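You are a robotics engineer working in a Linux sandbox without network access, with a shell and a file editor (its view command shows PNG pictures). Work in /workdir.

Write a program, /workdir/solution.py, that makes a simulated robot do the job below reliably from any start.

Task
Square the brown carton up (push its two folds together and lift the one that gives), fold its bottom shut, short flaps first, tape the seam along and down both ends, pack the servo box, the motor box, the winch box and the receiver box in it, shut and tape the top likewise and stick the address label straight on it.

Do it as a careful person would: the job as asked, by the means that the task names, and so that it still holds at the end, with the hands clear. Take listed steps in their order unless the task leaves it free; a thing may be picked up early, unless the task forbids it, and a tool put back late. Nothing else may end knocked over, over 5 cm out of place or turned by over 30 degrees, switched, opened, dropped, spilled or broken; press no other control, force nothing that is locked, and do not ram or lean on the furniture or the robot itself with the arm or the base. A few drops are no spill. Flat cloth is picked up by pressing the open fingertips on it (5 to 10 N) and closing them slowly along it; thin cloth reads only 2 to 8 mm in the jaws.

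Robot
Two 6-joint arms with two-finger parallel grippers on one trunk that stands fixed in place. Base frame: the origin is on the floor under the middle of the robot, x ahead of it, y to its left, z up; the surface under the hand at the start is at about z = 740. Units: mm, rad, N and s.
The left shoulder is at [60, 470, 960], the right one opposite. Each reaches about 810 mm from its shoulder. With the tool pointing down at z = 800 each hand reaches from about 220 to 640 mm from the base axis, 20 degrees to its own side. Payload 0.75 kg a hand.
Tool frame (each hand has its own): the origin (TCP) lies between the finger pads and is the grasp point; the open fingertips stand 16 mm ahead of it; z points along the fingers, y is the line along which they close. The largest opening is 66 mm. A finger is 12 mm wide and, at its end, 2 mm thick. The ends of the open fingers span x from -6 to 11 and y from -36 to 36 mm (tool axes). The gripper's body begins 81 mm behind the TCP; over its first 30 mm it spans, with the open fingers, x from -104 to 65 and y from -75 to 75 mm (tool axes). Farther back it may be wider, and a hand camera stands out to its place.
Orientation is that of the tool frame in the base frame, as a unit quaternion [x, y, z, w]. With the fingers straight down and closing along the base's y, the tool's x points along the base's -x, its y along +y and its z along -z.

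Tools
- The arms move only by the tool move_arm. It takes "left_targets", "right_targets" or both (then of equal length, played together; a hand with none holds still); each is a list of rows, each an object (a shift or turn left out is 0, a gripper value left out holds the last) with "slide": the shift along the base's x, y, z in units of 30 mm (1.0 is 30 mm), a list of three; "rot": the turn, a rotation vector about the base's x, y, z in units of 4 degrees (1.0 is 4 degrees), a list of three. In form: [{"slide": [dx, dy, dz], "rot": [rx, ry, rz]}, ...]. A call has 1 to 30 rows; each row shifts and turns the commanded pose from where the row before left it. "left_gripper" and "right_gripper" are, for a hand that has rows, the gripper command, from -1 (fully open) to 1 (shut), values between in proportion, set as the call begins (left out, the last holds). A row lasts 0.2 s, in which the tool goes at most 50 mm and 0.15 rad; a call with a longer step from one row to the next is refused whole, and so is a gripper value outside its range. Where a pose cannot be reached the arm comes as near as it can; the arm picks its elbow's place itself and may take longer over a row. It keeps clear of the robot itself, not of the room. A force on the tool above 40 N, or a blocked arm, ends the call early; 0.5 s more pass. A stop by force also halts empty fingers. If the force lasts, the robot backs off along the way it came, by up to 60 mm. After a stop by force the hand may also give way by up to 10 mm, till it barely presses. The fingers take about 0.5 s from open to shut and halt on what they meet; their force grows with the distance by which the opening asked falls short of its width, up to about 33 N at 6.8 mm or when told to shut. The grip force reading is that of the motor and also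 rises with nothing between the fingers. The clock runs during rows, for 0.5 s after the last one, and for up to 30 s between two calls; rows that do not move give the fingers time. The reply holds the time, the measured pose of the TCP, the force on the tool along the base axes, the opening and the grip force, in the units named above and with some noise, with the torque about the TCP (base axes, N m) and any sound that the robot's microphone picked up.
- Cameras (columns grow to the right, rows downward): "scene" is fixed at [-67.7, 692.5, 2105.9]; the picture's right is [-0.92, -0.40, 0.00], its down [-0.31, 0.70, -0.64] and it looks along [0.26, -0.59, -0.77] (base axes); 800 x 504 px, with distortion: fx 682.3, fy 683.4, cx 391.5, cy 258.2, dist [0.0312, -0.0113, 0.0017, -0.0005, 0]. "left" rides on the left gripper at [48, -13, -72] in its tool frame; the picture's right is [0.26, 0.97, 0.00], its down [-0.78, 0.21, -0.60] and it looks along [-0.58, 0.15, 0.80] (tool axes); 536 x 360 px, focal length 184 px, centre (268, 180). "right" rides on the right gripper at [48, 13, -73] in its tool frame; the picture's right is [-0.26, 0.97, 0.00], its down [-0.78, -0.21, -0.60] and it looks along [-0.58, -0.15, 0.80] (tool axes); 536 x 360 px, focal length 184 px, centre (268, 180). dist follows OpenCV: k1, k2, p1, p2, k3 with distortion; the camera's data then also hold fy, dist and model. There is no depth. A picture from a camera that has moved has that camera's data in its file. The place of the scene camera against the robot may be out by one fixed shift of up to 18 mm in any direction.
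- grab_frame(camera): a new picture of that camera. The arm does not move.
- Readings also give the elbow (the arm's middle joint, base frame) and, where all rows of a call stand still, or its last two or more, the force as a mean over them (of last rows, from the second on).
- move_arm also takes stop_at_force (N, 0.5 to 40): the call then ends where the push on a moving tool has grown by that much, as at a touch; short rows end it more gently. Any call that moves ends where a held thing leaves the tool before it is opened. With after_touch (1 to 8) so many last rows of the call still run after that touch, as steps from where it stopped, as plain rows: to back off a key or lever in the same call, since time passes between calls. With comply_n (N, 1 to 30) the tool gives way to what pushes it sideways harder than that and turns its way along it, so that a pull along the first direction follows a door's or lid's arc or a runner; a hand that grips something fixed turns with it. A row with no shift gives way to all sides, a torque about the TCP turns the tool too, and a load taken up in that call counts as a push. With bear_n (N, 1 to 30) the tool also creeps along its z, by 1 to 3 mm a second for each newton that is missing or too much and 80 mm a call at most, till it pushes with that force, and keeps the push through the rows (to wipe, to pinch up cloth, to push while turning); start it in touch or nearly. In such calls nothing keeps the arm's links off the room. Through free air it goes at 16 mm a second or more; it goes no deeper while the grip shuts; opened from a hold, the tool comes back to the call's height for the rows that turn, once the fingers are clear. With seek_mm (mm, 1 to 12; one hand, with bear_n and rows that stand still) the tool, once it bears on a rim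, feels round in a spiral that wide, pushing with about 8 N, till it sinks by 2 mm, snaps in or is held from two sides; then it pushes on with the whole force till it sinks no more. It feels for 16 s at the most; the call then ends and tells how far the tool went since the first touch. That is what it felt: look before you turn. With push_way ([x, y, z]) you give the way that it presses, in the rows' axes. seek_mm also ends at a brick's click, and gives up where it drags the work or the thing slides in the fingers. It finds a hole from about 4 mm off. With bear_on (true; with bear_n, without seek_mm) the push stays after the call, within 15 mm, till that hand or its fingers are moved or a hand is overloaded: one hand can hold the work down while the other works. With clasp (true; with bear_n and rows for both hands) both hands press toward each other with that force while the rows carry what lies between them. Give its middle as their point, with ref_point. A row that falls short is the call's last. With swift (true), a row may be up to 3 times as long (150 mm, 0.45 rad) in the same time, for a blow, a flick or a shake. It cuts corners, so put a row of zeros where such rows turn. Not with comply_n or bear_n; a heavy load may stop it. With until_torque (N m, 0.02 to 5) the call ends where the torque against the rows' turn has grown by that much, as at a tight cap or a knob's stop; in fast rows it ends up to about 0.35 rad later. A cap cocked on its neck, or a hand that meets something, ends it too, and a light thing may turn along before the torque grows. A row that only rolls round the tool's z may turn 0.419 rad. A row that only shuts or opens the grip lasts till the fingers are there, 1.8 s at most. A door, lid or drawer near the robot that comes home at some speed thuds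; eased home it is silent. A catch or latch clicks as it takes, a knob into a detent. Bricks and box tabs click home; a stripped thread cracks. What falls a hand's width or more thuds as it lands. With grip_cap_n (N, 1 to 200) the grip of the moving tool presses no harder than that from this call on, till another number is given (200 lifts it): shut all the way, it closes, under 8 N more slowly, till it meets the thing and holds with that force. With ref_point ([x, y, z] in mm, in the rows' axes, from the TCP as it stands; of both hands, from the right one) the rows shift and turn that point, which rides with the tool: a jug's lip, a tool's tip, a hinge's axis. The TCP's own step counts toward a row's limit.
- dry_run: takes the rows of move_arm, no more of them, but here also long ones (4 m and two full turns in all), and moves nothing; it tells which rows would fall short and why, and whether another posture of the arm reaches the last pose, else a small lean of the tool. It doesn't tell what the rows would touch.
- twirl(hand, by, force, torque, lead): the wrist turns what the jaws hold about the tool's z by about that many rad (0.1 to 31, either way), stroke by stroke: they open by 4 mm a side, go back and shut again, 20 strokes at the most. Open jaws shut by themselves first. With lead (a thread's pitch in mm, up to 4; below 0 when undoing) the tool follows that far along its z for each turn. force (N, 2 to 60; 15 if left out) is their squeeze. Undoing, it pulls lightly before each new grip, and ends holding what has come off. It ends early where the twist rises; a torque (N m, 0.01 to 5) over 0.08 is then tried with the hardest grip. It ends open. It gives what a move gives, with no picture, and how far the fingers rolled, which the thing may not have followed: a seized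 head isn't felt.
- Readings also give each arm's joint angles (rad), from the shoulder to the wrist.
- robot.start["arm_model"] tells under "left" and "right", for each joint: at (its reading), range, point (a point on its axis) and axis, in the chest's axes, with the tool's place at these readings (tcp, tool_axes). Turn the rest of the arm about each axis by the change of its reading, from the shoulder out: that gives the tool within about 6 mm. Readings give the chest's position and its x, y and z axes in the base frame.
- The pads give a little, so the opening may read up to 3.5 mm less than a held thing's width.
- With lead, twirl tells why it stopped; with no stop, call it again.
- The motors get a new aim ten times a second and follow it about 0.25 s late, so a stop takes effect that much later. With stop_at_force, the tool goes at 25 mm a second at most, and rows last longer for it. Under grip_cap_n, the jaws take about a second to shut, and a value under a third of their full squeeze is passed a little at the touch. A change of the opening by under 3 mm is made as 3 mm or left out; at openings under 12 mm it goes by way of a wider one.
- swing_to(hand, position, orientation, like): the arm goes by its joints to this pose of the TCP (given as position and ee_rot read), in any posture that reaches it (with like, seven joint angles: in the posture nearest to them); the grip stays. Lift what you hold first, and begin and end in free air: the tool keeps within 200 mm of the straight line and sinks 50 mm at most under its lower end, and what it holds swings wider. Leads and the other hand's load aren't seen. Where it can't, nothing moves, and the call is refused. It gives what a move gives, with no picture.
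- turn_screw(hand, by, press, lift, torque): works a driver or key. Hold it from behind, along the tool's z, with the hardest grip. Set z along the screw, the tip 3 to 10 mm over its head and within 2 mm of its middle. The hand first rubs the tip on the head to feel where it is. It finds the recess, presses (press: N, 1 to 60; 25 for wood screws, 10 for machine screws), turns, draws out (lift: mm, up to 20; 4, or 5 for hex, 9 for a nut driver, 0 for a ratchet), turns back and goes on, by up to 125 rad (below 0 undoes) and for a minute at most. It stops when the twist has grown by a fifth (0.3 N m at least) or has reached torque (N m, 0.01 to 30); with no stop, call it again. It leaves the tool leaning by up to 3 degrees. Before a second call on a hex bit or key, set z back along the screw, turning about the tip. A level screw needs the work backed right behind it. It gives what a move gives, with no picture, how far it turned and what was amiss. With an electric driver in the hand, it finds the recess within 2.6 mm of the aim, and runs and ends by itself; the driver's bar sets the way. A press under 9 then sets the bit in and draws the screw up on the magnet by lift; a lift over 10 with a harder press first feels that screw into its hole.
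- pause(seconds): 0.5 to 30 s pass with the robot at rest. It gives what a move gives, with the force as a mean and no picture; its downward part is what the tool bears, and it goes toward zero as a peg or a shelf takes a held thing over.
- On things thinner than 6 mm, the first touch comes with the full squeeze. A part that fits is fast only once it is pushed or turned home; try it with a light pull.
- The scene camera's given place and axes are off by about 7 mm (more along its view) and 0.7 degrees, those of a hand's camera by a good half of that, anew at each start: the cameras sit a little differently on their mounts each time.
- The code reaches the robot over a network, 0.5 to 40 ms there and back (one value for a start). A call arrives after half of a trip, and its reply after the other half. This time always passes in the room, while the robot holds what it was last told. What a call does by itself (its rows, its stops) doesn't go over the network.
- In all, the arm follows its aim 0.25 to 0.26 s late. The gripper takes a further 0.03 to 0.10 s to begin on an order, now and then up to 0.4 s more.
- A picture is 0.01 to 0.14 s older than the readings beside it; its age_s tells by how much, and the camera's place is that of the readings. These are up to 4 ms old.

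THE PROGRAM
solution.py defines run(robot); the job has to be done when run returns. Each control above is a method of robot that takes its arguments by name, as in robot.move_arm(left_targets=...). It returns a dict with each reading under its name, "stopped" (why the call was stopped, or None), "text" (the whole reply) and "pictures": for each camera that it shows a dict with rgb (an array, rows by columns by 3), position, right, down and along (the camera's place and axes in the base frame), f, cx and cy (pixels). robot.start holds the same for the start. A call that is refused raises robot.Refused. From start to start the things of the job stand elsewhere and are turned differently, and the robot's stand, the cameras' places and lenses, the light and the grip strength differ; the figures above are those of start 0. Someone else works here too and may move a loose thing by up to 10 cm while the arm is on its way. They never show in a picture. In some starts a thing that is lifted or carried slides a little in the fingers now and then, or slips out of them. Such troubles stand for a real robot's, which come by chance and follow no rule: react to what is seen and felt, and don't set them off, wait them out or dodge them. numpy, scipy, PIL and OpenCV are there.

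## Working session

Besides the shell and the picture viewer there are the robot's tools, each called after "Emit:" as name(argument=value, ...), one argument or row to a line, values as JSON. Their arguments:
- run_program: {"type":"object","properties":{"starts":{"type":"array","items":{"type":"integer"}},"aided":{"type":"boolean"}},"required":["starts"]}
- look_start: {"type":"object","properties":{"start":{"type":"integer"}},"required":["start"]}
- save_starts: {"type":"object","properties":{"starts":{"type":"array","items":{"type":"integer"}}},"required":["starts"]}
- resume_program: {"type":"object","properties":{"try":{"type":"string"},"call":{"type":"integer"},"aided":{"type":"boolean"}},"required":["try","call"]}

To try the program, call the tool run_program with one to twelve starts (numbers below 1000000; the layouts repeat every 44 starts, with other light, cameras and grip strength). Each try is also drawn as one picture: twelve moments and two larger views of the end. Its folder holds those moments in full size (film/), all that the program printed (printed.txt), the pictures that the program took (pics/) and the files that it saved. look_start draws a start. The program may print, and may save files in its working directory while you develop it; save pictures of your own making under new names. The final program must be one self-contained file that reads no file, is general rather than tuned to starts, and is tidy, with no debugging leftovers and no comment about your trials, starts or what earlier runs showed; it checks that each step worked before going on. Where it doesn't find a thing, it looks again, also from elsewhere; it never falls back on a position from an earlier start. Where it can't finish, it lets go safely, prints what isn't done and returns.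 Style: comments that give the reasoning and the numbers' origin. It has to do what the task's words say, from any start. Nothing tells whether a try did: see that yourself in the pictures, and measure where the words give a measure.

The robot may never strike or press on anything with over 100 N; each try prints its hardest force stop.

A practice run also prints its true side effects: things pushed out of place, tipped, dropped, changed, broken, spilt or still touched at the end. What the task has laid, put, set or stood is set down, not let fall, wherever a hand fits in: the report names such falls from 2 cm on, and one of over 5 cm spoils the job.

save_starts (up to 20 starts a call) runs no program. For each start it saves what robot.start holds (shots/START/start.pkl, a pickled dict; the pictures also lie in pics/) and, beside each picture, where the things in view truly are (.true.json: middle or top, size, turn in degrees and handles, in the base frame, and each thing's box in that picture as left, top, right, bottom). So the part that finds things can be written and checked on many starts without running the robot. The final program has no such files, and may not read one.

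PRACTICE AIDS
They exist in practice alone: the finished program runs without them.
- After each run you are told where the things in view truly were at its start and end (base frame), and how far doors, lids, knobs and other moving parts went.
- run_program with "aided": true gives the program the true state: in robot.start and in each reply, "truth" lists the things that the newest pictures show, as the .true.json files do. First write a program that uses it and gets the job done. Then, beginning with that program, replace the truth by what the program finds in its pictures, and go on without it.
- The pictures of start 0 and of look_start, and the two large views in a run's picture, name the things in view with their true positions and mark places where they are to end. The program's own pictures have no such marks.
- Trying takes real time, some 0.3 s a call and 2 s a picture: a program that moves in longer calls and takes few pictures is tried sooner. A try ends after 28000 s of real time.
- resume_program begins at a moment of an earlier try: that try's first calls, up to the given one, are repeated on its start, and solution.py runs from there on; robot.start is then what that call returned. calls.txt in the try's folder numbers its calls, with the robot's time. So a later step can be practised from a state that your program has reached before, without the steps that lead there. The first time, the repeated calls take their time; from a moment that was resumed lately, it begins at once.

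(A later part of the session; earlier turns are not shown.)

```bash
cd /workdir; sed -n 420,720p src/p8_steps.py
```

```text
    body.hands({left: 60})
    hold, = job.confirm('carton', job.reach(left, paths, job.room() + job.carton.blocks([flap])))
    body.push(left, hold[1:], step=7)
    job.bear(left, 19)
    if right.bearing:
        job.lift_off(right, K.R[:, 1] * -14)
        retreat(body, right, K.R @ vec(30, -40, 80))
    job.carton = job.carton.folded({flap: np.pi / 2})


def fold_shut(job):
    """Short flaps first, then the long ones; the left hand stays on the seam."""
    def check(free, *least):
        job.find('carton', [free])
        if any(job.carton.fold(flap) < angle for flap, angle in zip(job.carton.upper_flaps[2:], least)):
            raise Trouble('a flap has not stayed down')

    first, second = job.carton.upper_flaps[2:]
    if max(job.carton.fold(first), job.carton.fold(second)) < 22:
        fold_shorts(job)
    if min(job.carton.fold(first), job.carton.fold(second)) < 80:
        eased = fold_first_long(job)
        check(job.right, 33)
        fold_second_long(job)
        job.body.go(job.left, eased, step=7)
        leave_flaps(job, job.left)
        job.carton = job.carton.folded({first: 0.55 * job.carton.folds[first]})
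        check(job.left, 0, 75)
    hold_seam(job)
    check(job.right, 80, 80)


# ---------------------------------------------------------------- taping

ROLLER = vec(141.5, -50.5, 0)
GUN_BALLS = np.array([(x, -18, 0, 22) for x in (-135, -100, -65, -30)]
                     + [(40, 7, 0, 58), (100, -40, 0, 30), (135, -45, 0, 28)], float)
SLANT = 12
END, TOP = LONG / 2 + CARD + 12, 14.5      # where the roller's middle is when it touches an end wall or the top


def gun_grip(slant, cant=0):
    """At the root of the handle, next to the gun's weight. The fingers meet its lower edges, and it swivels about these.

    With the fingers slanted away from the roller, the wrist stays well bent along the seam.
    """
    return placed((2, 0, 12), rx(cant * RAD) @ ry(slant * RAD) @ DOWN @ rz(np.pi), (-47.5, -18.7, -14))


def gun_way(job, gun, held):
    """The ways up with the lying gun and down again; `held` is the hand's pose on the gun in the air.

    Lifted flat, the gun would swivel in the jaws under its weight. So it is first rolled on to its
    edge, with its nose on the table, which also sets the slant. The wrist is already turned over as
    for taping; it reaches the handle only with the fingers pointing forward.
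    """
    right, nose = job.right, ROLLER - (0, 12, 26)
    room, loaded = Blocks(job.carton.blocks() + [job.wall]), right.holding(GUN_BALLS, held.inv())
    for most, aside, cant, slant, yaw, drag in product((70, 59), (25, 65, 105), (0, 4, 8, 12), (-12, -20, -5), (-25, -40), (0, 70, 140)):
        grip = gun @ gun_grip(slant, cant)
        way = [grip @ Pose((0, 0, -60)), grip]
        for roll, moved, slanted in ((cant, 0, 0), (20, 0.3, 0.1), (35, 0.7, 0.5), (46, 1, 1), (58, 1, 1), (most, 1, 1)):
            # The handle rises as the hand comes level, to keep that off the table.
            R = rz(moved * (yaw * RAD - gun.yaw)) @ gun.R @ ry(max(4 * moved, roll - 55) * RAD) @ rx(roll * RAD)
            hand = gun_grip(slant).toward(held, slanted)
            at = vec(*grip.p[:2], TABLE + 3) + moved * vec(-drag, aside, 0) + Z * (R @ (hand.p - nose))[2]
            way.append(Pose(at, R @ hand.R))
        way.append(way[-1].shifted(Z * 130))
        track = right.traced(right.inverse(way[0])[1], between(way))
        if (track and min(map(joint_room, track)) > 0.12 and max(q[4] for q in track) < -0.4 and min(map(right.slack, way)) > 18
                and min(room.clearance(loaded.balls(q)) for q in track[3:]) > -job.leeway):
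            return Plan(right, way, track[0], 0), Plan(right, way[::-1], track[-1], 0)
    raise Trouble('the right hand does not reach the tape gun')


def gun_at(job, place):
    return max(np.divide(job.pose('tape gun').gap(place), (25, 15 * RAD))) < 1


@patient
def take_gun(job):
    body, right, gun = job.body, job.right, job.pose('tape gun')
    body.hands({right: OPEN})
    path, = job.confirm('tape gun', job.enter(gun_way(job, gun, gun_grip(SLANT))[0]))
    body.go(right, path[1], step=10, within=2, grips={right: 56})
    body.go(right, path[2], step=3, grips={right: 0}, rest=3)
    if not 17 < right.width < 27:
        raise Trouble('the tape gun is not in the jaws')
    # Its place stays the same from strip to strip, unless someone has moved it.
    job.origin.setdefault('tape gun', job.home['tape gun'] if gun_at(job, job.home['tape gun']) else job.pose('tape gun'))
    job.take('tape gun', right, GUN_BALLS, gun_grip(SLANT).inv())
    body.carry(right, path[3:-1], step=7)
    body.carry(right, path[-1:], step=12)
    job.track('tape gun', job.glance('tape gun'), 10)


def put_gun_back(job):
    """Sets the gun down the way that it was taken up. It may have slid in the jaws, so it is looked at on the way."""
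    body, right, place = job.body, job.right, job.origin['tape gun']
    for _ in range(2):
        job.track('tape gun', job.glance('tape gun'), 10)
        path = job.enter(gun_way(job, place, job.held['tape gun'][1].inv())[1]).path
    body.carry(right, path[1:2], step=10)
    body.push(right, path[2:-2], step=7)
    body.go(right, path[-2], step=2, grips={right: 40}, rest=2)
    job.leave('tape gun', place)
    body.go(right, path[-1].shifted(Z * 30), step=12, grips={right: 56})


def return_gun(job):
    take_gun(job)
    put_gun_back(job)


def aimed(job, angle, x, z):
    """The tool's pose with the roller at (x, z) of the rim, and the gun pointing `angle` down from the seam."""
    K = job.carton.rim
    return placed(ROLLER, K.R @ ry(angle * RAD) @ rx(np.pi / 2), K([x, 0, z])) @ job.held['tape gun'][1].inv()


def tape_plan(job):
    way = [aimed(job, *stop) for stop in ((130, END + 45, -66), (130, END + 28, -66), (130, END, TOP), (86, 100, TOP),
                                          (86, -END, TOP), (30, -END, 0), (30, -END, -45))]
    plan = job.plan(job.right, [way[:2]], beyond=way[2:])
    if min(abs(q[4]) for q in job.right.traced(plan.posture, between(way)) or [[0] * 6]) < 0.25:
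        raise Trouble('the wrist would come straight along the seam')
    return plan


def twist_of(pried):
    """By how many degrees the gun is twisted in the jaws, when its handle has pried them so much further open."""
    return np.interp(pried, (0, 0.8, 2.9, 6.5), (0, 4.5, 12, 22))


def run_tape(job, plan):
    """One strip: up the right end, along the seam and down the left end. A stop is the gun's angle and the roller's x and z."""
    body, left, right = job.body, job.left, job.right
    plain, aside, deeper = right.width, 0, 0
    # The twist at which the roller pushes hard enough; a weak grip gives much more.
    enough = np.interp(right.squeeze, (22, 26, 31), (21, 14, 7.5))

    def roll(stop, twist=0, depth=0, **options):
        """Gives what was heard. The push takes the soft arm off the seam by some 10 mm, which is made up for."""
        nonlocal aside
        K, pose = job.carton.rim, aimed(job, *stop)
        pose = Pose(pose.p + K.R @ vec(depth, -aside, 0), turn(-twist * RAD * K.R[:, 1]) @ pose.R)
        body.push(right, [pose] * options.pop('rows', 1), **options)
        aside = np.clip(aside + K.local(job.pose('tape gun')(ROLLER))[1], -16, 16)
        return body.reply.get('heard', '')

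    def on_top(x, rows=1):
        """The tape takes from about 4 N on."""
        if twist_of(right.width - plain) > 10:
            raise Trouble('the roller has jammed')
        roll((86, x, TOP), rows=rows, step=7, bear_n=5.5, push_way=[0, 0, -1])

    def on_end(side, angle, z, twist=enough):
        """Sideways the joints' friction hides the push. But held aslant, the gun twists in the jaws like a spring, which sets it.

        A degree of twist is 2 mm at the roller.
        """
        nonlocal deeper
        heard = roll((angle, side * END, z), -side * twist, -side * deeper, step=3)
        deeper = np.clip(deeper + 1.5 * (twist - twist_of(right.width - plain)), -8, 16)
        return heard

    def free(*stops):
        nonlocal aside, deeper
        right.lag, aside, deeper = np.zeros(6), 0, 3
        for stop in stops:
            body.carry(right, [aimed(job, *stop)], step=5, within=3)

    def sight():
        views = [job.see(camera) for camera in ('scene', 'left', 'right')]
        job.track('carton', views, 4)
        job.track('tape gun', views, 8)

    job.enter(plan)
    sight()
    free((128, END + 28, -66), (128, END + 3, -66))
    job.unchecked = True
    for z in (-70, -70, -40, -8):
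        on_end(1, 126, z)
    # The roller has to be well over the edge before it is pressed down, or it drops behind it and jams.
    free((126, END + 6, -2), (116, END + 3, TOP + 10), (86, END - 31, TOP + 7))
    # The push builds up slowly, so the roller first stands.
    on_top(END - 31, 8)
    for x in (65, 20, -20):
        on_top(x)

    # The tape now holds the flaps. The left hand makes way, and holds the carton beside the seam.
    job.lift_off(left)
    pin_down(job, job.carton.rim, ((-70, 62), (-50, 62)), leans((-60, -75, -90), (45, 55, 65), (0, 180), job.carton.rim.R))
    for x in (-70, 18 - END):
        on_top(x)
    # Twisting, the gun creeps out of the jaws. On the top the roller's height is known, which tells how far.
    gun = job.pose('tape gun')
    job.accept('tape gun', Thing(SHAPES['tape gun'], gun.shifted(Z * (TOP - 1 - job.carton.rim.local(gun(ROLLER))[2]))))
    # The push has left the arm's aim some 18 mm inside the card, which is taken back first.
    body.carry(right, [right.pose.shifted(Z * 18)], within=None, step=7)
    free((70, 8 - END, TOP + 6))
    # The tape takes only within 15 mm of the seam, and the gun may have swivelled by that much.
    sight()
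    free((45, -END - 4, TOP), (35, -END - 3, -6))
    # The roller stands till tape is heard to come off the roll.
    for twist in enough + vec(0, 0, 3, 6):
        if 'rip' in on_end(-1, 36, -8, twist):
            break
    for z in (-30, -48):
        on_end(-1, 36, z, twist)
    # Tipped forward, the gun brings its blade on to the tape.
    for angle in (48, 54, 60):
        if 'snap' in on_end(-1, angle, -50):
            break
    free((58, -END - 30, -46), (58, -END - 40, 30))
    body.carry(right, [aimed(job, 75, -END - 40, 110)], step=15)
    job.lift_off(left)
    retreat(body, left, Z * 35)


def pin_down(job, top, spots, axes=None):
    """The left fingertips press on one of these spots of a level face, and stay there.

    They lie side by side; one under the other, the lower one's thin end would dig into the card.
    """
    job.body.hands({job.left: 0})
    paths = [[placed(TIP, R, top([x, y, z])) for z in (35, 7)] for x, y in spots
             for R in axes or leans((-55, -80, -105), (40, 52, 64), (0, 180))]
    job.body.go(job.left, job.reach(job.left, paths, job.everything(), []).path[1], step=8, within=2)
    job.bear(job.left, 20)


def tape_shows(job, view):
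    """For three spots down each end and twelve along the seam: whether the view shows tape on them."""
    spots = [(side * (LONG + CARD) / 2, z) for side in (-1, 1) for z in (-12, -26, -40)] + [(x, CARD) for x in range(-110, 111, 20)]
    points = job.carton.rim([[(x, y, z) for y in (-12, 12, -40, 40)] for x, z in spots])
    pixels, depth = view.pixels(points), view.camera().local(points)[..., 2]
    clear = (np.abs(view.cast(job.things(), pixels.reshape(-1, 2))[0].reshape(depth.shape) - depth) < 12) & (sampled(view.clear, pixels) > 0.99)
    looks = sampled(cv2.blur(view.image, (3, 3)), pixels)
    orange, light = tint(looks).sum(-1), looks[..., 0]
    # Tape is more orange than the card beside it by 0.2 to 0.7, bare card by under 0.06. Only tape glares.
    return clear.all(1) & ((orange[:, :2].min(1) - orange[:, 2:].mean(1) > 0.12) | (light[:, :2].min(1) > 1.15 * light[:, 2:].max(1)))


def check_tape(job):
    """The hands look at the ends and the seam till tape has shown all along."""
    K, shown, before = job.carton.rim, np.zeros(18, bool), job.carton
    job.carton = before.folded(dict.fromkeys(before.upper_flaps, np.pi / 2))
    job.taped.add(before.up)
    seam, end, askance = (40, 0, (15, 30), 0), (115, -15, (45, 55), 20), (115, -15, (40, 60), 45)
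    # Half in the glare of a lamp, tape looks like card; so there are more views than it mostly takes.
    for arm, (x, z, tilts, aside) in zip((job.left, job.left, job.right, job.right, job.left, job.right),
                                         (seam, end, end, seam, askance, askance)):
        inward = K.yaw / RAD + 180 * (arm is job.right) - aside
        try:
            view = job.look(arm, K([-arm.side * x, 0, z]), (inward - 15, inward, inward + 15), tilts, (210, 270), gaze=10)
        except Trouble:
            continue
        job.track('carton', [view], 3)
        shown |= tape_shows(job, view)
        if shown.all():
            break
    job.unchecked = False
    # A gap in the strip is two spots long at the least; a single one may have been hidden.
    if shown[:6].all() and shown[6:].sum() > 10:
        job.sealed.add(before.up)
    elif shown[6:].sum() < 6:
        job.taped.remove(before.up)
        job.carton = before


def shut_and_tape(job):
    fold_shut(job)
    for attempt in range(3):
        try:
            take_gun(job)
            plan = tape_plan(job)
            break
        except Trouble:
            if attempt == 2:
                raise
            let_go(job, job.right)
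    run_tape(job, plan)
    put_gun_back(job)


# ---------------------------------------------------------------- turning the carton over

@patient
def slide_shut(job, place, yaw):
    """Both open hands clasp the shut carton's ends and take it along the table."""
    body = job.body
    line = job.carton.rim @ Pose((0, 0, -26))
    end = Pose(vec(*place, line.p[2]), rz(yaw - np.pi / 2))
    way = [line.toward(end, t) for t in (0, 0.33, 0.67, 1)]
    body.hands({arm: OPEN for arm in body.arms})
    plans = []
    for arm in body.arms:
        side, options = -arm.side, []
        for face, tilt, aslant in product((1, -1), (80, 70, 60, 50), (0, 18)):
            R = rx(side * aslant * RAD) @ ry(-side * tilt * RAD) @ frame(-side * X, y=face * Y)
```

```bash
cd /workdir; sed -n 720,990p src/p8_steps.py; cat src/p9_run.py
```

```text
            R = rx(side * aslant * RAD) @ ry(-side * tilt * RAD) @ frame(-side * X, y=face * Y)
            tool = placed(TIP, R, (side * (LONG / 2 + 10), 0, 0))
            off = tool.shifted(X * side * 14)
            options.append([way[0] @ off @ Pose((0, 0, -35)), way[0] @ off] + [step @ tool for step in way] + [end @ off])
        plans.append(job.reach(arm, options))
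    paths = dict(zip(body.arms, job.confirm('carton', *plans)))
    body.move({arm: path[1:3] for arm, path in paths.items()}, step=8)
    if body.move({arm: path[2:3] * 8 + path[3:-1] for arm, path in paths.items()}, step=12, press=body.arms, clasp=True, bear_n=3):
        raise Trouble('the hands were stopped while they held the carton')
    job.carton = job.carton.moved(end @ line.inv())
    for arm in body.arms:
        arm.lag = np.zeros(6)
    body.move({arm: path[-1:] for arm, path in paths.items()}, step=6)
    for arm in body.arms:
        retreat(body, arm, -60 * arm.pose.R[:, 2])


@patient
def lay_down(job, place):
    """Takes the near flap that the carton stands on by its right end, and lays the carton on its far wall.

    No other part of the shut carton fits the jaws. The inner finger pushes the short flap aside
    and wedges between the two, so the carton is pinned down while it goes in and comes out.
    """
    body, left, right = job.body, job.left, job.right
    carton = job.carton
    K = carton.rim
    edge = vec(*K([0, WIDE / 2 + CARD / 2, 0])[:2], TABLE)
    paths = []
    for yaw, tilt in product((5, -5, 15), (24, 30)):
        way = tumbled(carton, edge, K.R[:, 1], place, yaw * RAD, ((5, 0.05), (20, 0.25), (45, 0.6), (70, 0.9), (90, 1)))
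        grip = Pose(vec(*K([LONG / 2 - 8, -WIDE / 2, 0])[:2], TABLE + 42), K.R @ ry(-tilt * RAD) @ frame(-X, x=-Z))
        held = [step.pose @ carton.pose.inv() @ grip for step in way]
        paths.append([grip @ Pose((0, 0, -60)), grip @ Pose((0, 0, -40)), grip] + held + [held[-1] @ Pose((0, 0, -60))])
    body.hands({right: 34})
    plan = job.reach(right, paths)
    path, = job.confirm('carton', plan)
    pin_down(job, job.carton.rim, [(-85, -62)])
    body.go(right, path[1], step=10, within=2)
    body.go(right, path[2], step=4, within=3)
    pinch_flaps(job, right)
    job.lift_off(left)
    retreat(body, left, vec(-20, 150, 90))
    job.carton = job.carton.moved(path[-2] @ path[2].inv())
    body.carry(right, path[3:-1], within=None, step=10)
    pin_down(job, Pose(job.carton.middle + Z * (WIDE + CARD) / 2, rz(job.carton.yaw)), [(-25, 85)])
    body.grip(right, 16)
    body.go(right, path[-1], step=6)
    job.lift_off(left)
    retreat(body, left, vec(-20, 190, 110))


# ---------------------------------------------------------------- packing

def height(box):
    return 2 * np.abs(box.pose.R[2]) @ box.half


def box_grips(box, slants):
    """Tool poses on a box, in its own frame. A slant leans the fingers toward the camera, about the jaws' line."""
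    up = np.argmax(np.abs(box.pose.R[2]))
    point = box.pose.p + Z * max(box.half[up] - 14, 20 - box.half[up])
    return [box.pose.inv() @ Pose(point, frame(-Z, y=way * box.pose.R[:, k]) @ ry(slant * RAD))
            for k in range(3) if k != up and box.half[k] < 27 for way in (1, -1) for slant in slants]


def from_above(pose):
    return [pose.shifted(Z * 55), pose]


def free_slot(job):
    """The top of the lower of two stacks, in the rim's frame. The hand fits in only along the carton's middle line."""
    slots = [vec(54, 0, CARD - HIGH), vec(-54, 0, CARD - HIGH)]
    for name in job.packed:
        x, _, z = job.carton.rim.local(job.pose(name).p) + Z * height(job.block(name)) / 2
        if z > slots[int(x < 0)][2]:
            slots[int(x < 0)] = vec(np.sign(x) * np.clip(abs(x), 44, 64), 0, z)
    return min(slots, key=lambda slot: round(slot[2]))


def into_carton(job, box, grip):
    """The ways in which the hand can bring a box to its slot: along its fingers, with its back toward the middle."""
    K, slot, hand = job.carton.rim, free_slot(job), box.pose @ grip
    under = Pose(box.pose.p - Z * height(box) / 2, frame(Z, y=hand.R[:, 1]))
    ends = [K @ Pose(slot, rz(flip)) @ under.inv() @ hand for flip in (0, np.pi)]
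    return [[end.shifted(Z * 205 - K.R[:, 0] * slot[0] * 0.7), end] for end in ends]


def ease(plans):
    """How comfortable plans are, in mm of clearance; a nearly stretched arm or wrist counts as tight."""
    return min(min(plan.room, 3 + min(map(plan.arm.slack, plan.path)) / 8, 30 * abs(plan.posture[4])) for plan in plans)


def packing_plans(job, name, box):
    """The right hand's way to a box and from there into the carton."""
    others = job.room(without=[name]) + job.carton.blocks()

    def plans(grip):
        return (job.plan(job.right, [from_above(box.pose @ grip)], others, []),
                job.plan(job.right, into_carton(job, box, grip), job.everything(), [], enough=8))

    return max(possible(plans, box_grips(box, (8, 15, 22, -24, -32))), key=ease)


def relay_plans(job, name):
    """The left hand's way to a box and from there to a spot where the right hand can take it."""
    box, board = job.block(name), job.block('board')
    others = job.room(without=[name]) + job.carton.blocks()
    long = box.pose.R[:, np.argmax(box.half * (np.abs(box.pose.R[2]) < 0.5))]
    R = rz(np.arctan(long[0] / long[1])) @ box.pose.R

    def plans(y):
        spot = vec(job.home['board'].p[0] - 60, y, TABLE)
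        outside = np.max(np.abs(board.pose.local(spot)[:2]) - board.half[:2])
        there = Block(Pose(spot + Z * (height(box) / 2 + height(board) * (outside < 0)), R), 2 * box.half)
        if -25 < outside < 45 or any(np.linalg.norm((job.pose(n).p - spot)[:2]) < 85 for n in GOODS if n != name):
            raise Trouble('there is no free spot for the %s' % name)
        onward = ease(packing_plans(job, name, there))
        both = max(possible(lambda grip: [job.plan(job.left, [from_above(b.pose @ grip)], others, []) for b in (box, there)],
                            box_grips(box, (0, 18, 32, -18, -32, -45))), key=ease)
        return min(onward, ease(both)) - abs(y) / 200, both

    return max(possible(plans, np.arange(-125, 101, 25)), key=lambda found: found[0])[1]


def put_box_back(job, name):
    arm, pose = job.held[name]
    grip = job.origin[name] @ pose.inv()
    travel(job.body, arm, grip.shifted(Z * 55), job.everything(), margin=15, within=2)
    set_box_down(job, name, grip.shifted(Z * 55), grip)


def set_box_down(job, name, above, end):
    body, arm = job.body, job.held[name][0]
    body.carry(arm, [end.toward(above, 0.5)], step=12)
    body.carry(arm, [end.shifted(Z * 6)], step=10)
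    job.touch(arm)
    job.leave(name)
    body.grip(arm, min(OPEN, arm.width + 15))
    arm.lag = np.zeros(6)
    body.go(arm, end.toward(above, 0.5), above, step=12)


def carry_box(job, name, take, put):
    """Picks a box up and sets it down, along two planned paths."""
    body, arm, box = job.body, take.arm, job.block(name)
    if put.room < -job.leeway:
        raise Trouble('there is no room to put the %s down' % name)
    width = 2 * np.abs(take.path[1].R[:, 1] @ box.pose.R) @ box.half
    (above, grip), = job.confirm(name, job.enter(take))
    body.go(arm, grip, step=10, within=2)
    if abs(body.grip(arm, width - 7) - width) > 6:
        raise Trouble('the %s is not in the jaws' % name)
    job.origin[name] = job.pose(name)
    job.take(name, arm, np.array([[0, 0, 0, np.linalg.norm(box.half) - 6]]), take.path[1].inv() @ box.pose)
    body.carry(arm, [above], step=10)
    job.enter(put)
    above, end = job.confirm('carton', put)[0] if arm is job.right else put.path
    job.track(name, job.glance(name), 3)
    set_box_down(job, name, above, end)


@patient
def pack_box(job, name):
    """What the right hand cannot reach with ease, the left one first brings nearer."""
    job.body.hands({arm: OPEN for arm in job.body.arms})
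    try:
        plans = packing_plans(job, name, job.block(name))
    except Trouble:
        plans = None
    if plans and ease(plans) > (6 if name in job.origin else 9.5) - 2 * job.leeway:
        carry_box(job, name, *plans)
    else:
        job.park(job.right)
        carry_box(job, name, *relay_plans(job, name))
        retreat(job.body, job.left, vec(-20, 170, 130))


# ---------------------------------------------------------------- the label

LABEL = SIZES['label'][0]
BITE = 14.0      # how far the fingertips reach over the label's end
LABEL_BALLS = np.array([(x, y, -x / 6, 11) for x in (20, 60, 100) for y in (-30, 0, 30)])


def label_place(job):
    """The middle of the left top flap, along the seam."""
    return job.carton.rim @ Pose((0, WIDE / 4, CARD))


def laying(job, grip):
    """The way down, for a hand's pose on the label's near end. The far end lands first and then stays where it is."""
    third, slope, poses = LABEL / 3, 32 * RAD, []
    for droop, above in ((46, 25), (46, 0), (30, 0), (15, 0), (0, 0)):
        near = third * (2 * ry(droop * RAD) + ry(slope)) @ -X + (LABEL / 2, 0, above)
        poses.append(label_place(job) @ Pose(near, ry(slope)) @ grip)
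    return poses


@patient
def take_label(job):
    """Pinches the end that stands out of the feeder, and draws the label off."""
    body, left, feeder = job.body, job.left, job.pose('feeder')

    def plans(grip):
        low, shut = (feeder @ Pose((x - LABEL / 2, 0, z), ry(25 * RAD)) @ grip for x, z in ((1, 6), (3, 16)))
        take = [low.shifted(-feeder.R[:, 0] * 40), low, shut, shut.shifted(feeder.R @ vec(-100, 0, 70))]
        return job.plan(left, [take], job.everything(), []), job.plan(left, [laying(job, grip)]), grip

    grips = [placed(TIP, R, (BITE, 0, 0)) for R in leans((0, 12, -45, -36), [90], (90, 270))]
    take, _, grip = max(possible(plans, grips), key=lambda found: ease(found[:2]))
    body.hands({left: 22})
    path, = job.confirm('feeder', job.enter(take))
    body.go(left, path[1], step=6, within=1.5)
    body.go(left, path[2], step=3, grips={left: 0}, rest=3)
    # The label reads as nothing; the feeder's lip, 10 mm behind the fingertips' place, is 5 mm thick.
    if left.width > 2:
        raise Trouble('the jaws have caught the feeder')
    job.take('loose label', left, LABEL_BALLS, grip.inv())
    body.go(left, path[3], step=6)


@patient
def stick_label(job):
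    """The right fingertips stick the label's far end down, the left hand lets go, and the rest is pressed on."""
    body, left, right = job.body, job.left, job.right

    def hover():
        return job.reach(left, [laying(job, job.held['loose label'][1].inv())])

    job.confirm('carton', hover())
    # The label is too thin to be felt in the jaws, and the left camera sees only its edge.
    views = [job.look(right, label_place(job)([0, 0, 50]), (110, 140, 170), (25, 45), (200, 260)), job.see('scene')]
    job.track('carton', views, 3)
    match = job.track('loose label', views, 4)
    if match.shown > 25 and match.part < 0.2:
        job.forget('loose label')
        raise Trouble('the label is not in the jaws')
    path, K = hover().path, label_place(job)
    body.go(left, path[1], step=5, within=1.5)
    body.go(left, *path[2:], step=4, within=1.5)
    job.forget('loose label')
    job.packed['label'] = job.carton.pose.inv() @ K
    body.hands({right: 0})
    press_label(job, 1)
    body.go(left, path[-1].shifted(Z * 5), step=2, grips={left: 13}, rest=3)
    body.go(left, path[-1].shifted(K.R @ vec(-30, 0, 9)), step=4)
    retreat(body, left, K.R @ vec(-30, 0, 60), vec(0, 120, 60))
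    press_on(job, (0, -1))


def press_label(job, third):
    """Leaves the right fingertips pressing on one of the label's thirds."""
    spot = job.pose('label') @ Pose((third * LABEL / 3, 0, 0))
    plan = job.reach(job.right, [[placed(TIP, R, spot([0, 0, z])) for z in (30, 5)]
                                 for R in leans((40, 70, 100), (0, 15, 30), (0, 90, 180, 270))])
    job.body.go(job.right, plan.path[1], step=8, within=2)
    job.bear(job.right, 8)


def press_on(job, thirds):
    job.body.hands({job.right: 0})
    for third in thirds:
        if job.right.bearing:
            job.lift_off(job.right)
        press_label(job, third)
    job.lift_off(job.right)

# ---------------------------------------------------------------- the whole job

def let_go(job, arm):
    """Frees a hand after a step that went wrong, and takes it back the way that its fingers point."""
    body, name = job.body, next((name for name, (holder, _) in job.held.items() if holder is arm), None)
    if arm.bearing:
        job.lift_off(arm)
    arm.lag = np.zeros(6)
    if name == 'loose label':      # it would stick wherever it was put
        return retreat(body, arm, Z * 50)
    if name and arm.width < max(10, arm.asked + 1.5):
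        pose = job.pose(name)
        job.leave(name, Pose((*pose.p[:2], job.origin[name].p[2]), job.origin[name].R))
    if name in job.held:
        retreat(body, arm, Z * 120)
        put_box_back(job, name) if name in GOODS else put_gun_back(job)
    elif arm.pose.p[2] < TABLE + 300:
        if arm.width > arm.asked + 0.7:
            body.grip(arm, min(OPEN, arm.width + 20))
        retreat(body, arm, -55 * arm.pose.R[:, 2], Z * 70)


def free_hands(job):
    """Takes both hands out of the work and out of each other's way, as far as that can be done."""
    for action, arm in product((let_go, Job.park), (job.right, job.left)):
        for _ in range(3):
            try:
                action(job, arm)
                break
            except Trouble:
                pass


def pursue(job, next_step):
    """Does the step that the state of things calls for, and looks again, till there is none."""
    tried = Counter()
    while max(tried.values(), default=0) < 9:
        step = next_step
        try:
            step, *args = next_step(job, tried) or [None]
            if not step:
                return
            step(job, *args)
            job.leeway = 3
        except Trouble as trouble:
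            print('Once more, as %s.' % trouble)
            job.leeway += 1.5
            free_hands(job)
        tried[step] += 1
    raise Trouble('one of its steps fails again and again')


def surveying(job, tried):
    if not job.carton:
        return (Job.begin,)
    while job.unsure:
        job.find(job.unsure[-1])
        job.unsure.pop()
    job.home = dict(job.places)


def seen_carton(job):
    job.find('carton')
    return job.carton


def opening(job, tried):
    carton = seen_carton(job)
    if carton.shear < (6.5 if tried[open_carton] >= tried[crack_carton] else 4.2) * RAD:
        return (crack_carton, *((21, 0), (23, -3), (18, 2), (26, 0))[tried[crack_carton] % 4])
    if not carton.up:
        return (open_carton,) if carton.shear < 40 * RAD else (tip_up, 'bottom', tipping_place(job), TURNING_YAW)


def shutting(job, tried):
    if 'tape gun' in job.origin:
        job.find('tape gun', [job.right])
        if not gun_at(job, job.origin['tape gun']) and tried[return_gun] < 3:
            return (return_gun,)
        del job.origin['tape gun']
    carton, place = seen_carton(job), work_place(job)
    if not carton.up:
        return (tip_up, 'top', place, WORK_YAW) if job.taped else opening(job, tried)
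    if job.unchecked:
        return (check_tape,)
    if carton.up in job.sealed:
        return None
    if carton.up in job.taped and tried[check_tape] > 3:      # a fifth strip would not do what four have not done
        return print('The tape on the carton\'s %s could not be seen to be whole.' % carton.up)
    folds = [carton.fold(flap) for flap in carton.upper_flaps]
    if max(folds[2:]) > 22:
        return (shut_and_tape,) if carton.near(place, WORK_YAW, 22, 7) or tried[slide_shut] > 1 else (slide_shut, place, WORK_YAW)
    if not job.taped and (max(folds[:2]) < 15 or carton.shear < 76 * RAD):
        return square_up if carton.near(place, WORK_YAW, 60, 25) else shift_carton, place, WORK_YAW
    if carton.near(place, WORK_YAW, *((20, 6) if tried[shift_carton] < 3 else (30, 9))):
        return (shut_and_tape,)
    return shift_carton, place, WORK_YAW


def turning_over(job, tried):
    carton, place = seen_carton(job), turning_place(job)
    if carton.up == 'bottom':
        return (lay_down, place + (15, 0)) if carton.near(place, TURNING_YAW, 30, 10) else (slide_shut, place, TURNING_YAW)
    if not carton.up:
        return tip_up, 'top', packing_place(job), PACKING_YAW
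    if not carton.near(packing_place(job), PACKING_YAW, 25, 10):
        return shift_carton, packing_place(job), PACKING_YAW


def packing(name):
    def next_step(job, tried):
        job.find(name)
        if job.carton.encloses(job.pose(name).p):
            job.packed[name] = job.carton.pose.inv() @ job.places.pop(name)
        else:
            return pack_box, name
    return next_step


def labelling(job, tried):
    carton, place = seen_carton(job), work_place(job)
    if 'loose label' in job.held:
        return (stick_label,)
    if 'label' not in job.packed:
        if not carton.near(place, WORK_YAW, *((15, 6) if tried[take_label] else (35, 14))) and tried[slide_shut] < 3:
            return slide_shut, place, WORK_YAW
        job.find('feeder')
        return (take_label,)
    K = label_place(job)
    views = [job.look(job.right, K.p, (60, 100, 140), (10, 30), (220, 280)), job.see('scene')]
    job.track('carton', views, 3)
    # A part that still stands up does not show where it would lie.
    if job.track('label', views).part < 0.85 and tried[press_on] < 2:
        return press_on, (1, 0, -1)
    off, askew = label_place(job).gap(job.pose('label'))
    print('The label lies %.0f mm from the middle of its flap and %.0f degrees from straight.' % (off, askew / RAD))


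STAGES = ([('find the things', surveying), ('open the carton', opening), ('square it up, shut and tape its bottom', shutting),
           ('turn it over', turning_over)] + [('pack the ' + name, packing(name)) for name in GOODS]
          + [('shut and tape its top', shutting), ('stick the label on', labelling)])


def run(robot):
    job, stages = Job(robot), list(STAGES)
    try:
        while stages:
            pursue(job, stages[0][1])
            del stages[0]
    except Trouble as trouble:
        print('Stopped, as %s. Not done: %s.' % (trouble, '; '.join(what for what, _ in stages)))
    free_hands(job)
    job.body.hands({arm: OPEN for arm in job.body.arms})
```

```bash
cd /workdir; cat src/p7_know.py; cat src/dv.py
```

```text
# ---------------------------------------------------------------- keeping track of the things

class Moved(Trouble):
    """A thing is not where the step was planned for."""


GUN_BLOCKS = ([((-154, -30, -29), (-15, -4, 18), Pose()), ((60, -63, -29), (154, -10, 29), Pose())]
              + [((-53, -22, -29), (53, 22, 25), Pose((40, 7.5, 0), rz(k * np.pi / 4))) for k in range(4)])


class Job:
    """The robot and what is known about the things."""

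    def __init__(self, robot):
        self.body = Body(robot)
        self.left, self.right = self.body.arms
        self.eyes = self.carton = None
        self.last_seen = None      # the carton as the pictures last showed it
        self.places = {}           # name: pose, of what lies about
        self.packed = {}           # name: pose in the carton's frame
        self.held = {}             # name: arm and pose in its tool frame
        self.unsure = []           # what the survey has not shown clearly
        self.home = {}             # name: pose at the start
        self.origin = {}           # name: pose to put it back to
        self.taped = set()         # the carton's ends whose flaps are held down by tape
        self.sealed = set()        # those on which the strip has been seen to be whole
        self.unchecked = False     # whether tape has been run since it was last looked at
        self.leeway = 3            # by how many mm the hand's balls, which are on the large side, may overlap a thing

    # ---- what is where

    def pose(self, name):
        if name == 'carton':
            return Pose(self.carton.middle, self.carton.pose.R)
        if name in self.held:
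            return self.held[name][0].pose @ self.held[name][1]
        return self.carton.pose @ self.packed[name] if name in self.packed else self.places[name]

    def block(self, name):
        return Block(self.pose(name), SIZES[name])

    def set_walls(self):
        """The leaflet leans back from behind the feeder, and a wall stands beyond the gun."""
        x, y, _ = self.places['feeder'].p
        self.leaflet = span(Pose((x + 95, y, TABLE), ry(25 * RAD)), (0, -540, 0), (300, -70, 320))
        self.wall = span(Pose((0, y - 870, TABLE)), (-400, -300, -300), (1200, 0, 1200))

    def room(self, without=()):
        """Everything that lies about, but for the carton."""
        feeder = self.places['feeder']
        blocks = [span(feeder, (-36, -61, -75), (88, 61, 2)), span(feeder, (-58, -39, -2), (0, 39, 2)), self.leaflet, self.wall]
        if 'tape gun' in self.places:
            blocks += [span(self.places['tape gun'] @ part, low, high) for low, high, part in GUN_BLOCKS]
        return blocks + [self.block(name) for name in self.places if name in SIZES and name not in without]

    def everything(self):
        return self.room() + self.carton.blocks() if self.carton else UNSEEN_ROOM

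    def things(self, without=None):
        found = [Thing(SHAPES[name], self.pose(name)) for name in (*self.places, *self.packed, *self.held) if name != without]
        return found + [CartonThing(self.carton)] * (without != 'carton')

    # ---- looking

    def begin(self):
        self.eyes = Eyes(self.body)
        things, matches = calibrate(self.eyes, survey(self.body, self.eyes))
        for arm in self.body.arms:
            arm.goal = arm.correct(self.eyes.joints[arm.hand].x).pose
        self.carton = self.last_seen = things.pop('carton').carton
        self.places = {name: thing.pose for name, thing in things.items()}
        self.set_walls()
        self.unsure = [name for name in things if matches[name].score < 0.6]

    def see(self, camera):
        return self.eyes.view(*self.eyes.shoot(camera))

    def glance(self, name):
        """Views from the scene camera, and from those hands that have the thing before their cameras."""
        names, middle = ['scene'], self.pose(name).p
        for arm in self.body.arms:
            local = (arm.pose @ nominal_mount(arm.hand)).local(middle)
            if local[2] + (130 if name == 'carton' else 50) > 0.7 * np.linalg.norm(local[:2]):
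                names.append(arm.hand)
        return [self.see(camera) for camera in names]

    def look(self, arm, point, bearings, tilts=(15, 35), distances=(300, 360), gaze=19):
        """Takes an empty hand to where its camera sees a point along one of these directions; gives that view.

        The point then lies `gaze` degrees from the tool's axis; from 27 on the fingers are in the way.
        """
        mount, options = nominal_mount(arm.hand), []
        upright = ry(gaze * RAD)
        for R, distance in product(leans(bearings, tilts, (0, 90, 180, 270)), distances):
            options.append([placed(mount.p, R @ upright, point - R[:, 2] * distance)] * 2)
        plan = self.plan(arm, options, self.everything(), [], enough=30)
        if plan.room < 15:
            raise Trouble('the %s hand has no room to look from there' % arm.hand)
        travel(self.body, arm, plan.posture, self.everything(), step=45)
        self.body.hands({arm: OPEN})
        return self.see(arm.hand)

    def guess(self, name, spread, state=None):
        """A thing as it is thought to be, or in another state, free to move as far as it can."""
        if name in self.held:
            arm, pose = self.held[name]
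            return HeldThing(SHAPES[name], arm.pose, state or pose, spread)
        if name != 'carton':
            return Thing(SHAPES[name], state or self.pose(name), spread * ON_TABLE)
        carton = state or self.carton
        flaps = {flap: 7 if flap in carton.loose_flaps else 1.5
                 for flap in CartonThing.FLAPS if carton.shear > 20 * RAD and flap[1] not in self.taped}
        return CartonThing(carton, spread * ON_TABLE, 1 if self.taped else 6, flaps)

    def accept(self, name, thing):
        if name == 'carton':
            self.carton = self.last_seen = thing.carton
        elif name in self.held:
            arm, before = self.held[name]
            self.held[name] = arm, arm.pose.inv() @ thing.pose
            arm.load[:, :3] = self.held[name][1](before.local(arm.load[:, :3]))
        elif name in self.packed:
            self.packed[name] = self.carton.pose.inv() @ thing.pose
        else:
            self.places[name] = thing.pose

    def odd_flaps(self, carton):
        """How many loose flaps would be where a hand is, or stay right down with nothing on them."""
        if self.unchecked or carton.up in self.taped:
            return 0
        balls = np.vstack([arm.balls() for arm in self.body.arms])
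        gaps = {flap: Blocks(carton.blocks(only=flap)).clearance(balls) for flap in carton.loose_flaps}
        return sum(gap < -8 or gap > 15 and carton.fold(flap) > 65 for flap, gap in gaps.items())

    def track(self, name, views, spread=8, thorough=False):
        """Fits a thing near where it is thought to be, and takes that in unless the views speak against it."""
        others = self.things(name)
        match, thing = likeliest(views, others, [self.guess(name, spread)])

        def worth(match, thing):
            return match.support - (45 * self.odd_flaps(thing.carton) if name == 'carton' and thorough else 0)

        def consider(states):
            nonlocal match, thing
            rivals = [likeliest(views, others, [self.guess(name, spread, state)], (5, 2, 1.2)) for state in states]
            rival = max(rivals, key=lambda found: worth(*found))
            if worth(*rival) > worth(match, thing) + 20:
                match, thing = rival

        # Edges draw the fit only from near by, so a thing's other shapes and swivels are tried one by one.
        if name in self.held and match.part < 0.85:
            consider([Pose(R=ry(a * RAD)) @ self.held[name][1] for a in (-45, -30, -15, 15, 30, 45)])
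        if name == 'carton' and match.part < 0.88 and not self.taped:
            consider([thing.carton.sheared(shear) for shear in thing.carton.shear + vec(-20, -10, -5, 5, 10) * RAD if shear > 0])
        for flap in thing.carton.upper_flaps[::-1] if name == 'carton' and thorough and self.carton.up else ():
            if flap in thing.carton.loose_flaps and flap[1] not in self.taped:
                consider([thing.carton.folded({flap: a * RAD}) for a in (-25, 0, 25, 55, 90) if abs(a - thing.carton.fold(flap)) > 18])
        if match.part > 0.6:
            self.accept(name, thing)
        return match

    def states(self, name):
        """The ways in which a thing may have come to rest."""
        if name == 'carton':
            cartons = [self.carton] + [self.last_seen] * (self.last_seen is not self.carton)
            if not self.taped:
                cartons += [c.sheared(shear * RAD) for c in cartons for shear in ((42, 54, 66, 78, 90) if c.up else (3, 14, 28, 42, 56, 70))]
            return [self.guess(name, 15, c) for c in cartons]
        pose = self.pose(name)
        if name not in GOODS:
            return [self.guess(name, 15)]
        ground = self.ground(pose.p)
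        return [self.guess(name, 15)] + [self.guess(name, 15, Pose((*pose.p[:2], ground + np.abs(R[2]) @ SIZES[name] / 2), R))
                                         for R in (np.eye(3), ry(np.pi / 2), rx(np.pi / 2))]

    def ground(self, point):
        """The height at which a box would lie here: on the carton's floor, on the board or on the table."""
        board = self.block('board')
        if self.carton.encloses(point):
            return TABLE + 2 * CARD
        return TABLE + 2 * board.half[2] * np.all(np.abs(board.pose.local(point)[:2]) < board.half[:2])

    def hunt(self, name, views, far, known):
        """Searches the views for a thing in each of its states, up to `far` from where it was; tells if that beats the known match."""
        others, views = self.things(name), [view.frozen() for view in views]
        step, turns = (9, range(-75, 91, 15)) if name in GOODS else (12, range(-40, 41, 10) if far < 200 else range(-180, 180, 12))
        candidates = (thing.moved(Pose(Z * (self.ground(thing.pose.p) - self.ground(state.pose.p)) * (name in GOODS)))
                      for state in self.states(name)
                      for thing in search(views, others, state, patch(far, far, step), np.array(turns) * RAD)[:3])
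        match, thing = likeliest(views, others, candidates, enough=0.85 if name == 'carton' else 0.7)
        better = match.part > 0.6 and match.shown > 20 and match.support > known.support + 8
        if better:
            self.accept(name, thing)
        return better

    def find(self, name, arms=None, spread=8):
        """Makes sure of where a thing is; if need be, those of the arms that are free go and look from other sides."""
        views, before = self.glance(name), self.pose(name).p
        free = [arm for arm in arms or (self.right, self.left) if arm.load is None and not arm.bearing]
        sides = [(arm, -arm.side * bearing) for bearing in (60, 0, 120) for arm in free]
        while True:
            match = self.track(name, views, spread, True)
            # It is sought as far as someone may have moved it; in the last looks, as far as it may have fallen.
            far = 130 if len(sides) > 1 else 240
            if name not in self.held and match.part < 0.75 and self.hunt(name, views, far, match):
                match = self.track(name, views, spread, True)
            # From one side alone, a flap or a thing that has moved may be anywhere along the line of sight.
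            plain = name != 'carton' and np.linalg.norm(self.pose(name).p - before) < 10
            if match.sure and (plain or len(views) > 1) or not sides:
                break
            arm, bearing = sides.pop(0)
            try:
                views.append(self.look(arm, self.pose(name).p, (bearing - 30, bearing, bearing + 30)))
            except Trouble:
                pass
        if match.score < 0.5:
            raise Trouble('the %s is not to be seen' % name)
        self.review(views, name)

    def review(self, views, seen):
        """Others work here too: searches for whatever else ought to show in these views and does not."""
        names, things = list(self.places), self.things()
        settled = [seen] + ['feeder'] * ('label' in self.packed or 'loose label' in self.held)      # it is known by its label
        for name, match in zip(names, fit([view.frozen() for view in views], things, things[:len(names)], [2])):
            if name not in settled and match.shown > 40 and match.part < 0.25:
                self.hunt(name, views, 130, match)

    def confirm(self, name, *plans):
        """Looks once more from the beginning of the plans, and gives their paths, shifted with the thing."""
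        before, match = self.pose(name), self.track(name, self.glance(name), 5)
        if match.refuted:
            self.find(name, [plan.arm for plan in plans])
            raise Moved
        if max(np.divide(before.gap(self.pose(name)), (8, 6 * RAD))) > 1:
            raise Moved
        return [[self.pose(name) @ before.inv() @ pose for pose in plan.path] for plan in plans]

    # ---- moving among them

    def plan(self, arm, options, keep=None, work=None, **more):
        """The best of these paths; see `choose`. The carton is the work unless told otherwise."""
        return choose(self.body, arm, options, self.room() if keep is None else keep,
                      self.carton.blocks() if work is None else work, **more)

    def enter(self, plan):
        """Takes the arm to the beginning of a planned path."""
        if plan.room < -self.leeway:
            raise Trouble('the %s hand has no room for its next step' % plan.arm.hand)
        travel(self.body, plan.arm, plan.posture, self.everything(), margin=15, within=2)
        return plan

    def reach(self, arm, *options, **more):
        return self.enter(self.plan(arm, *options, **more))

    def bear(self, arm, force):
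        """Leaves the hand pressing down."""
        arm.bearing = True
        self.body.play({arm: [arm.goal] * 12}, press=[arm], bear_n=force, push_way=[0, 0, -1], bear_on=True)

    def lift_off(self, arm, aside=0):
        """Bearing down leaves the soft arm's aim up to 6 cm low, so the hand has to be seen to rise before it goes on."""
        arm.bearing = False
        self.body.go(arm, arm.pose.shifted(Z * 35 + aside), step=12, within=6)

    def touch(self, arm):
        """Lets the fingertips down till they rest, and gives the hand's pose there."""
        self.body.push(arm, [arm.goal] * 8, bear_n=4, push_way=[0, 0, -1])
        arm.goal, arm.lag = arm.pose, np.zeros(6)      # the next move then begins without a jerk
        return arm.pose

    def take(self, name, arm, balls, pose):
        """Notes that a thing is in the jaws, at a pose in the tool frame; `balls` lie round it in its own frame."""
        self.places.pop(name, None)
        self.held[name], arm.load = (arm, pose), arm.holding(balls, pose).load

    def leave(self, name, pose=None):
        self.places[name] = pose or self.pose(name)
        self.forget(name)

    def forget(self, name):
        self.held.pop(name)[0].load = None

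    def park(self, arm):
        travel(self.body, arm, PARKED[arm.hand], self.everything(), step=45)


def patient(step):
    """Begins a step anew when its thing turns out to have moved while the arm was on its way."""
    def again(*args):
        for _ in range(4):
            try:
                return step(*args)
            except Moved:
                pass
        raise Trouble('the work does not stay where it is seen')
    return again
# drawing helpers for development
def draw(view,things,sought=None,scale=2,width=1.5,crop=None,tag=''):
    rgb=view.image@np.linalg.inv(CHANNELS).T; im=np.clip(rgb*120,0,255)[:,:,::-1].astype('u1').copy()
    im[view.clear==0]=im[view.clear==0]*0.8+vec(40,0,20)
    im=cv2.resize(im,None,fx=scale,fy=scale,interpolation=cv2.INTER_CUBIC)
    e=Edges(view,things,sought or things,5); miss,trust=e.match(np.zeros(len(e.at)),width)
    for a,t,pl in zip(e.at,trust,e.plain):
        c=((255,255,0) if pl else (0,255,0)) if t>.25 else ((255,0,255) if pl else (0,0,255))
        cv2.circle(im,tuple((((a+.5)*scale-.5)*16).astype(int)),14,c,-1,cv2.LINE_AA,4)
    if crop:
        m=(np.median(e.at,0) if len(e.at) else view.centre)*scale; H,W=im.shape[:2]
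        x=int(np.clip(m[0]-crop[0]/2,0,max(0,W-crop[0]))); y=int(np.clip(m[1]-crop[1]/2,0,max(0,H-crop[1]))); im=im[y:y+crop[1],x:x+crop[0]].copy()
    cv2.putText(im,str(tag),(4,14),0,.5,(0,255,255)); return im
def sheet(ims,cols,out='v/a.png'):
    H=max(m.shape[0] for m in ims);W=max(m.shape[1] for m in ims); O=np.zeros(((len(ims)+cols-1)//cols*H,cols*W,3),'u1')
    for i,m in enumerate(ims): O[i//cols*H:i//cols*H+m.shape[0],i%cols*W:i%cols*W+m.shape[1]]=m
    cv2.imwrite(out if out.startswith('/') else '/workdir/'+out,O)
def restore_at(robot,run,n):
    """the job as of the last track before call n, with the arms as they stand now"""
    rs=list(loads(rundir(run)+'/rec.pkl')); r=[r for r in rs if r[0] in('track','ck') and r[1]<=n][-1]; job=pickle.loads(r[5] if r[0]=='track' else r[3])
    for x in rs:
        if x[0]=='shot' and x[1]<=n: TR.update(x[5])
    job.body.robot=None; job.body.take(robot.start); job.body.robot=Spy(robot,n); job.body.job=job
    for a in job.body.arms: a.lag=np.zeros(6); a.goal=a.pose
    LOG[0]=open('log.txt','w'); REC[0]=open('rec.pkl','wb'); instrument(); return job
def true_roller(job,cams=('scene','left')):
    FRESH.clear()
    for c in cams: job.see(c)
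    t=FRESH.get('red tape gun'); c=tfit(FRESH); G=job.carton.rim.inv()@job.pose('tape gun')
    s=f'believed {I(G(ROLLER))} {np.arctan2(-G.R[2,0],G.R[0,0])/RAD:.0f}'
    if t:
        K=c.rim if c else job.carton.rim.shifted(-job.gauge); m,h=K.local(t['centre']),K.local(t['handles'][0]); d=m-h; a=np.arctan2(-d[2],d[0])+np.arctan2(17.6,94)
        x=vec(np.cos(a),0,-np.sin(a)); y=vec(np.sin(a),0,np.cos(a)); s+=f' true {I(m+141.5*x-50.5*y)} {a/RAD:.0f} side {d[1]:.0f} tilt {t["tilt"]}'+(f' carton {I(job.carton.rim.local(K.p+job.gauge))} {-job.carton.swing_to(c.yaw)/RAD:.0f}' if c else '')
    log(job.body.robot.n,s)
def watch_roller(job,pics=False):
    """logs the true roller after each move of run_tape"""
    f=Body.take
    def g(b,reply):
        f(b,reply); st=[x.name for x in traceback.extract_stack()]
        if 'run_tape' in st and 'travel' not in st and 'right_targets' in b.robot.args and 'tape gun' in job.held:
            log('   w%.1f'%job.right.width,'F',I(job.carton.rim.R.T@reply['right_wrist_force']),'line',[x.lineno for x in traceback.extract_stack() if x.name=='run_tape']); true_roller(job,('scene','right'))
    Body.take=g
```

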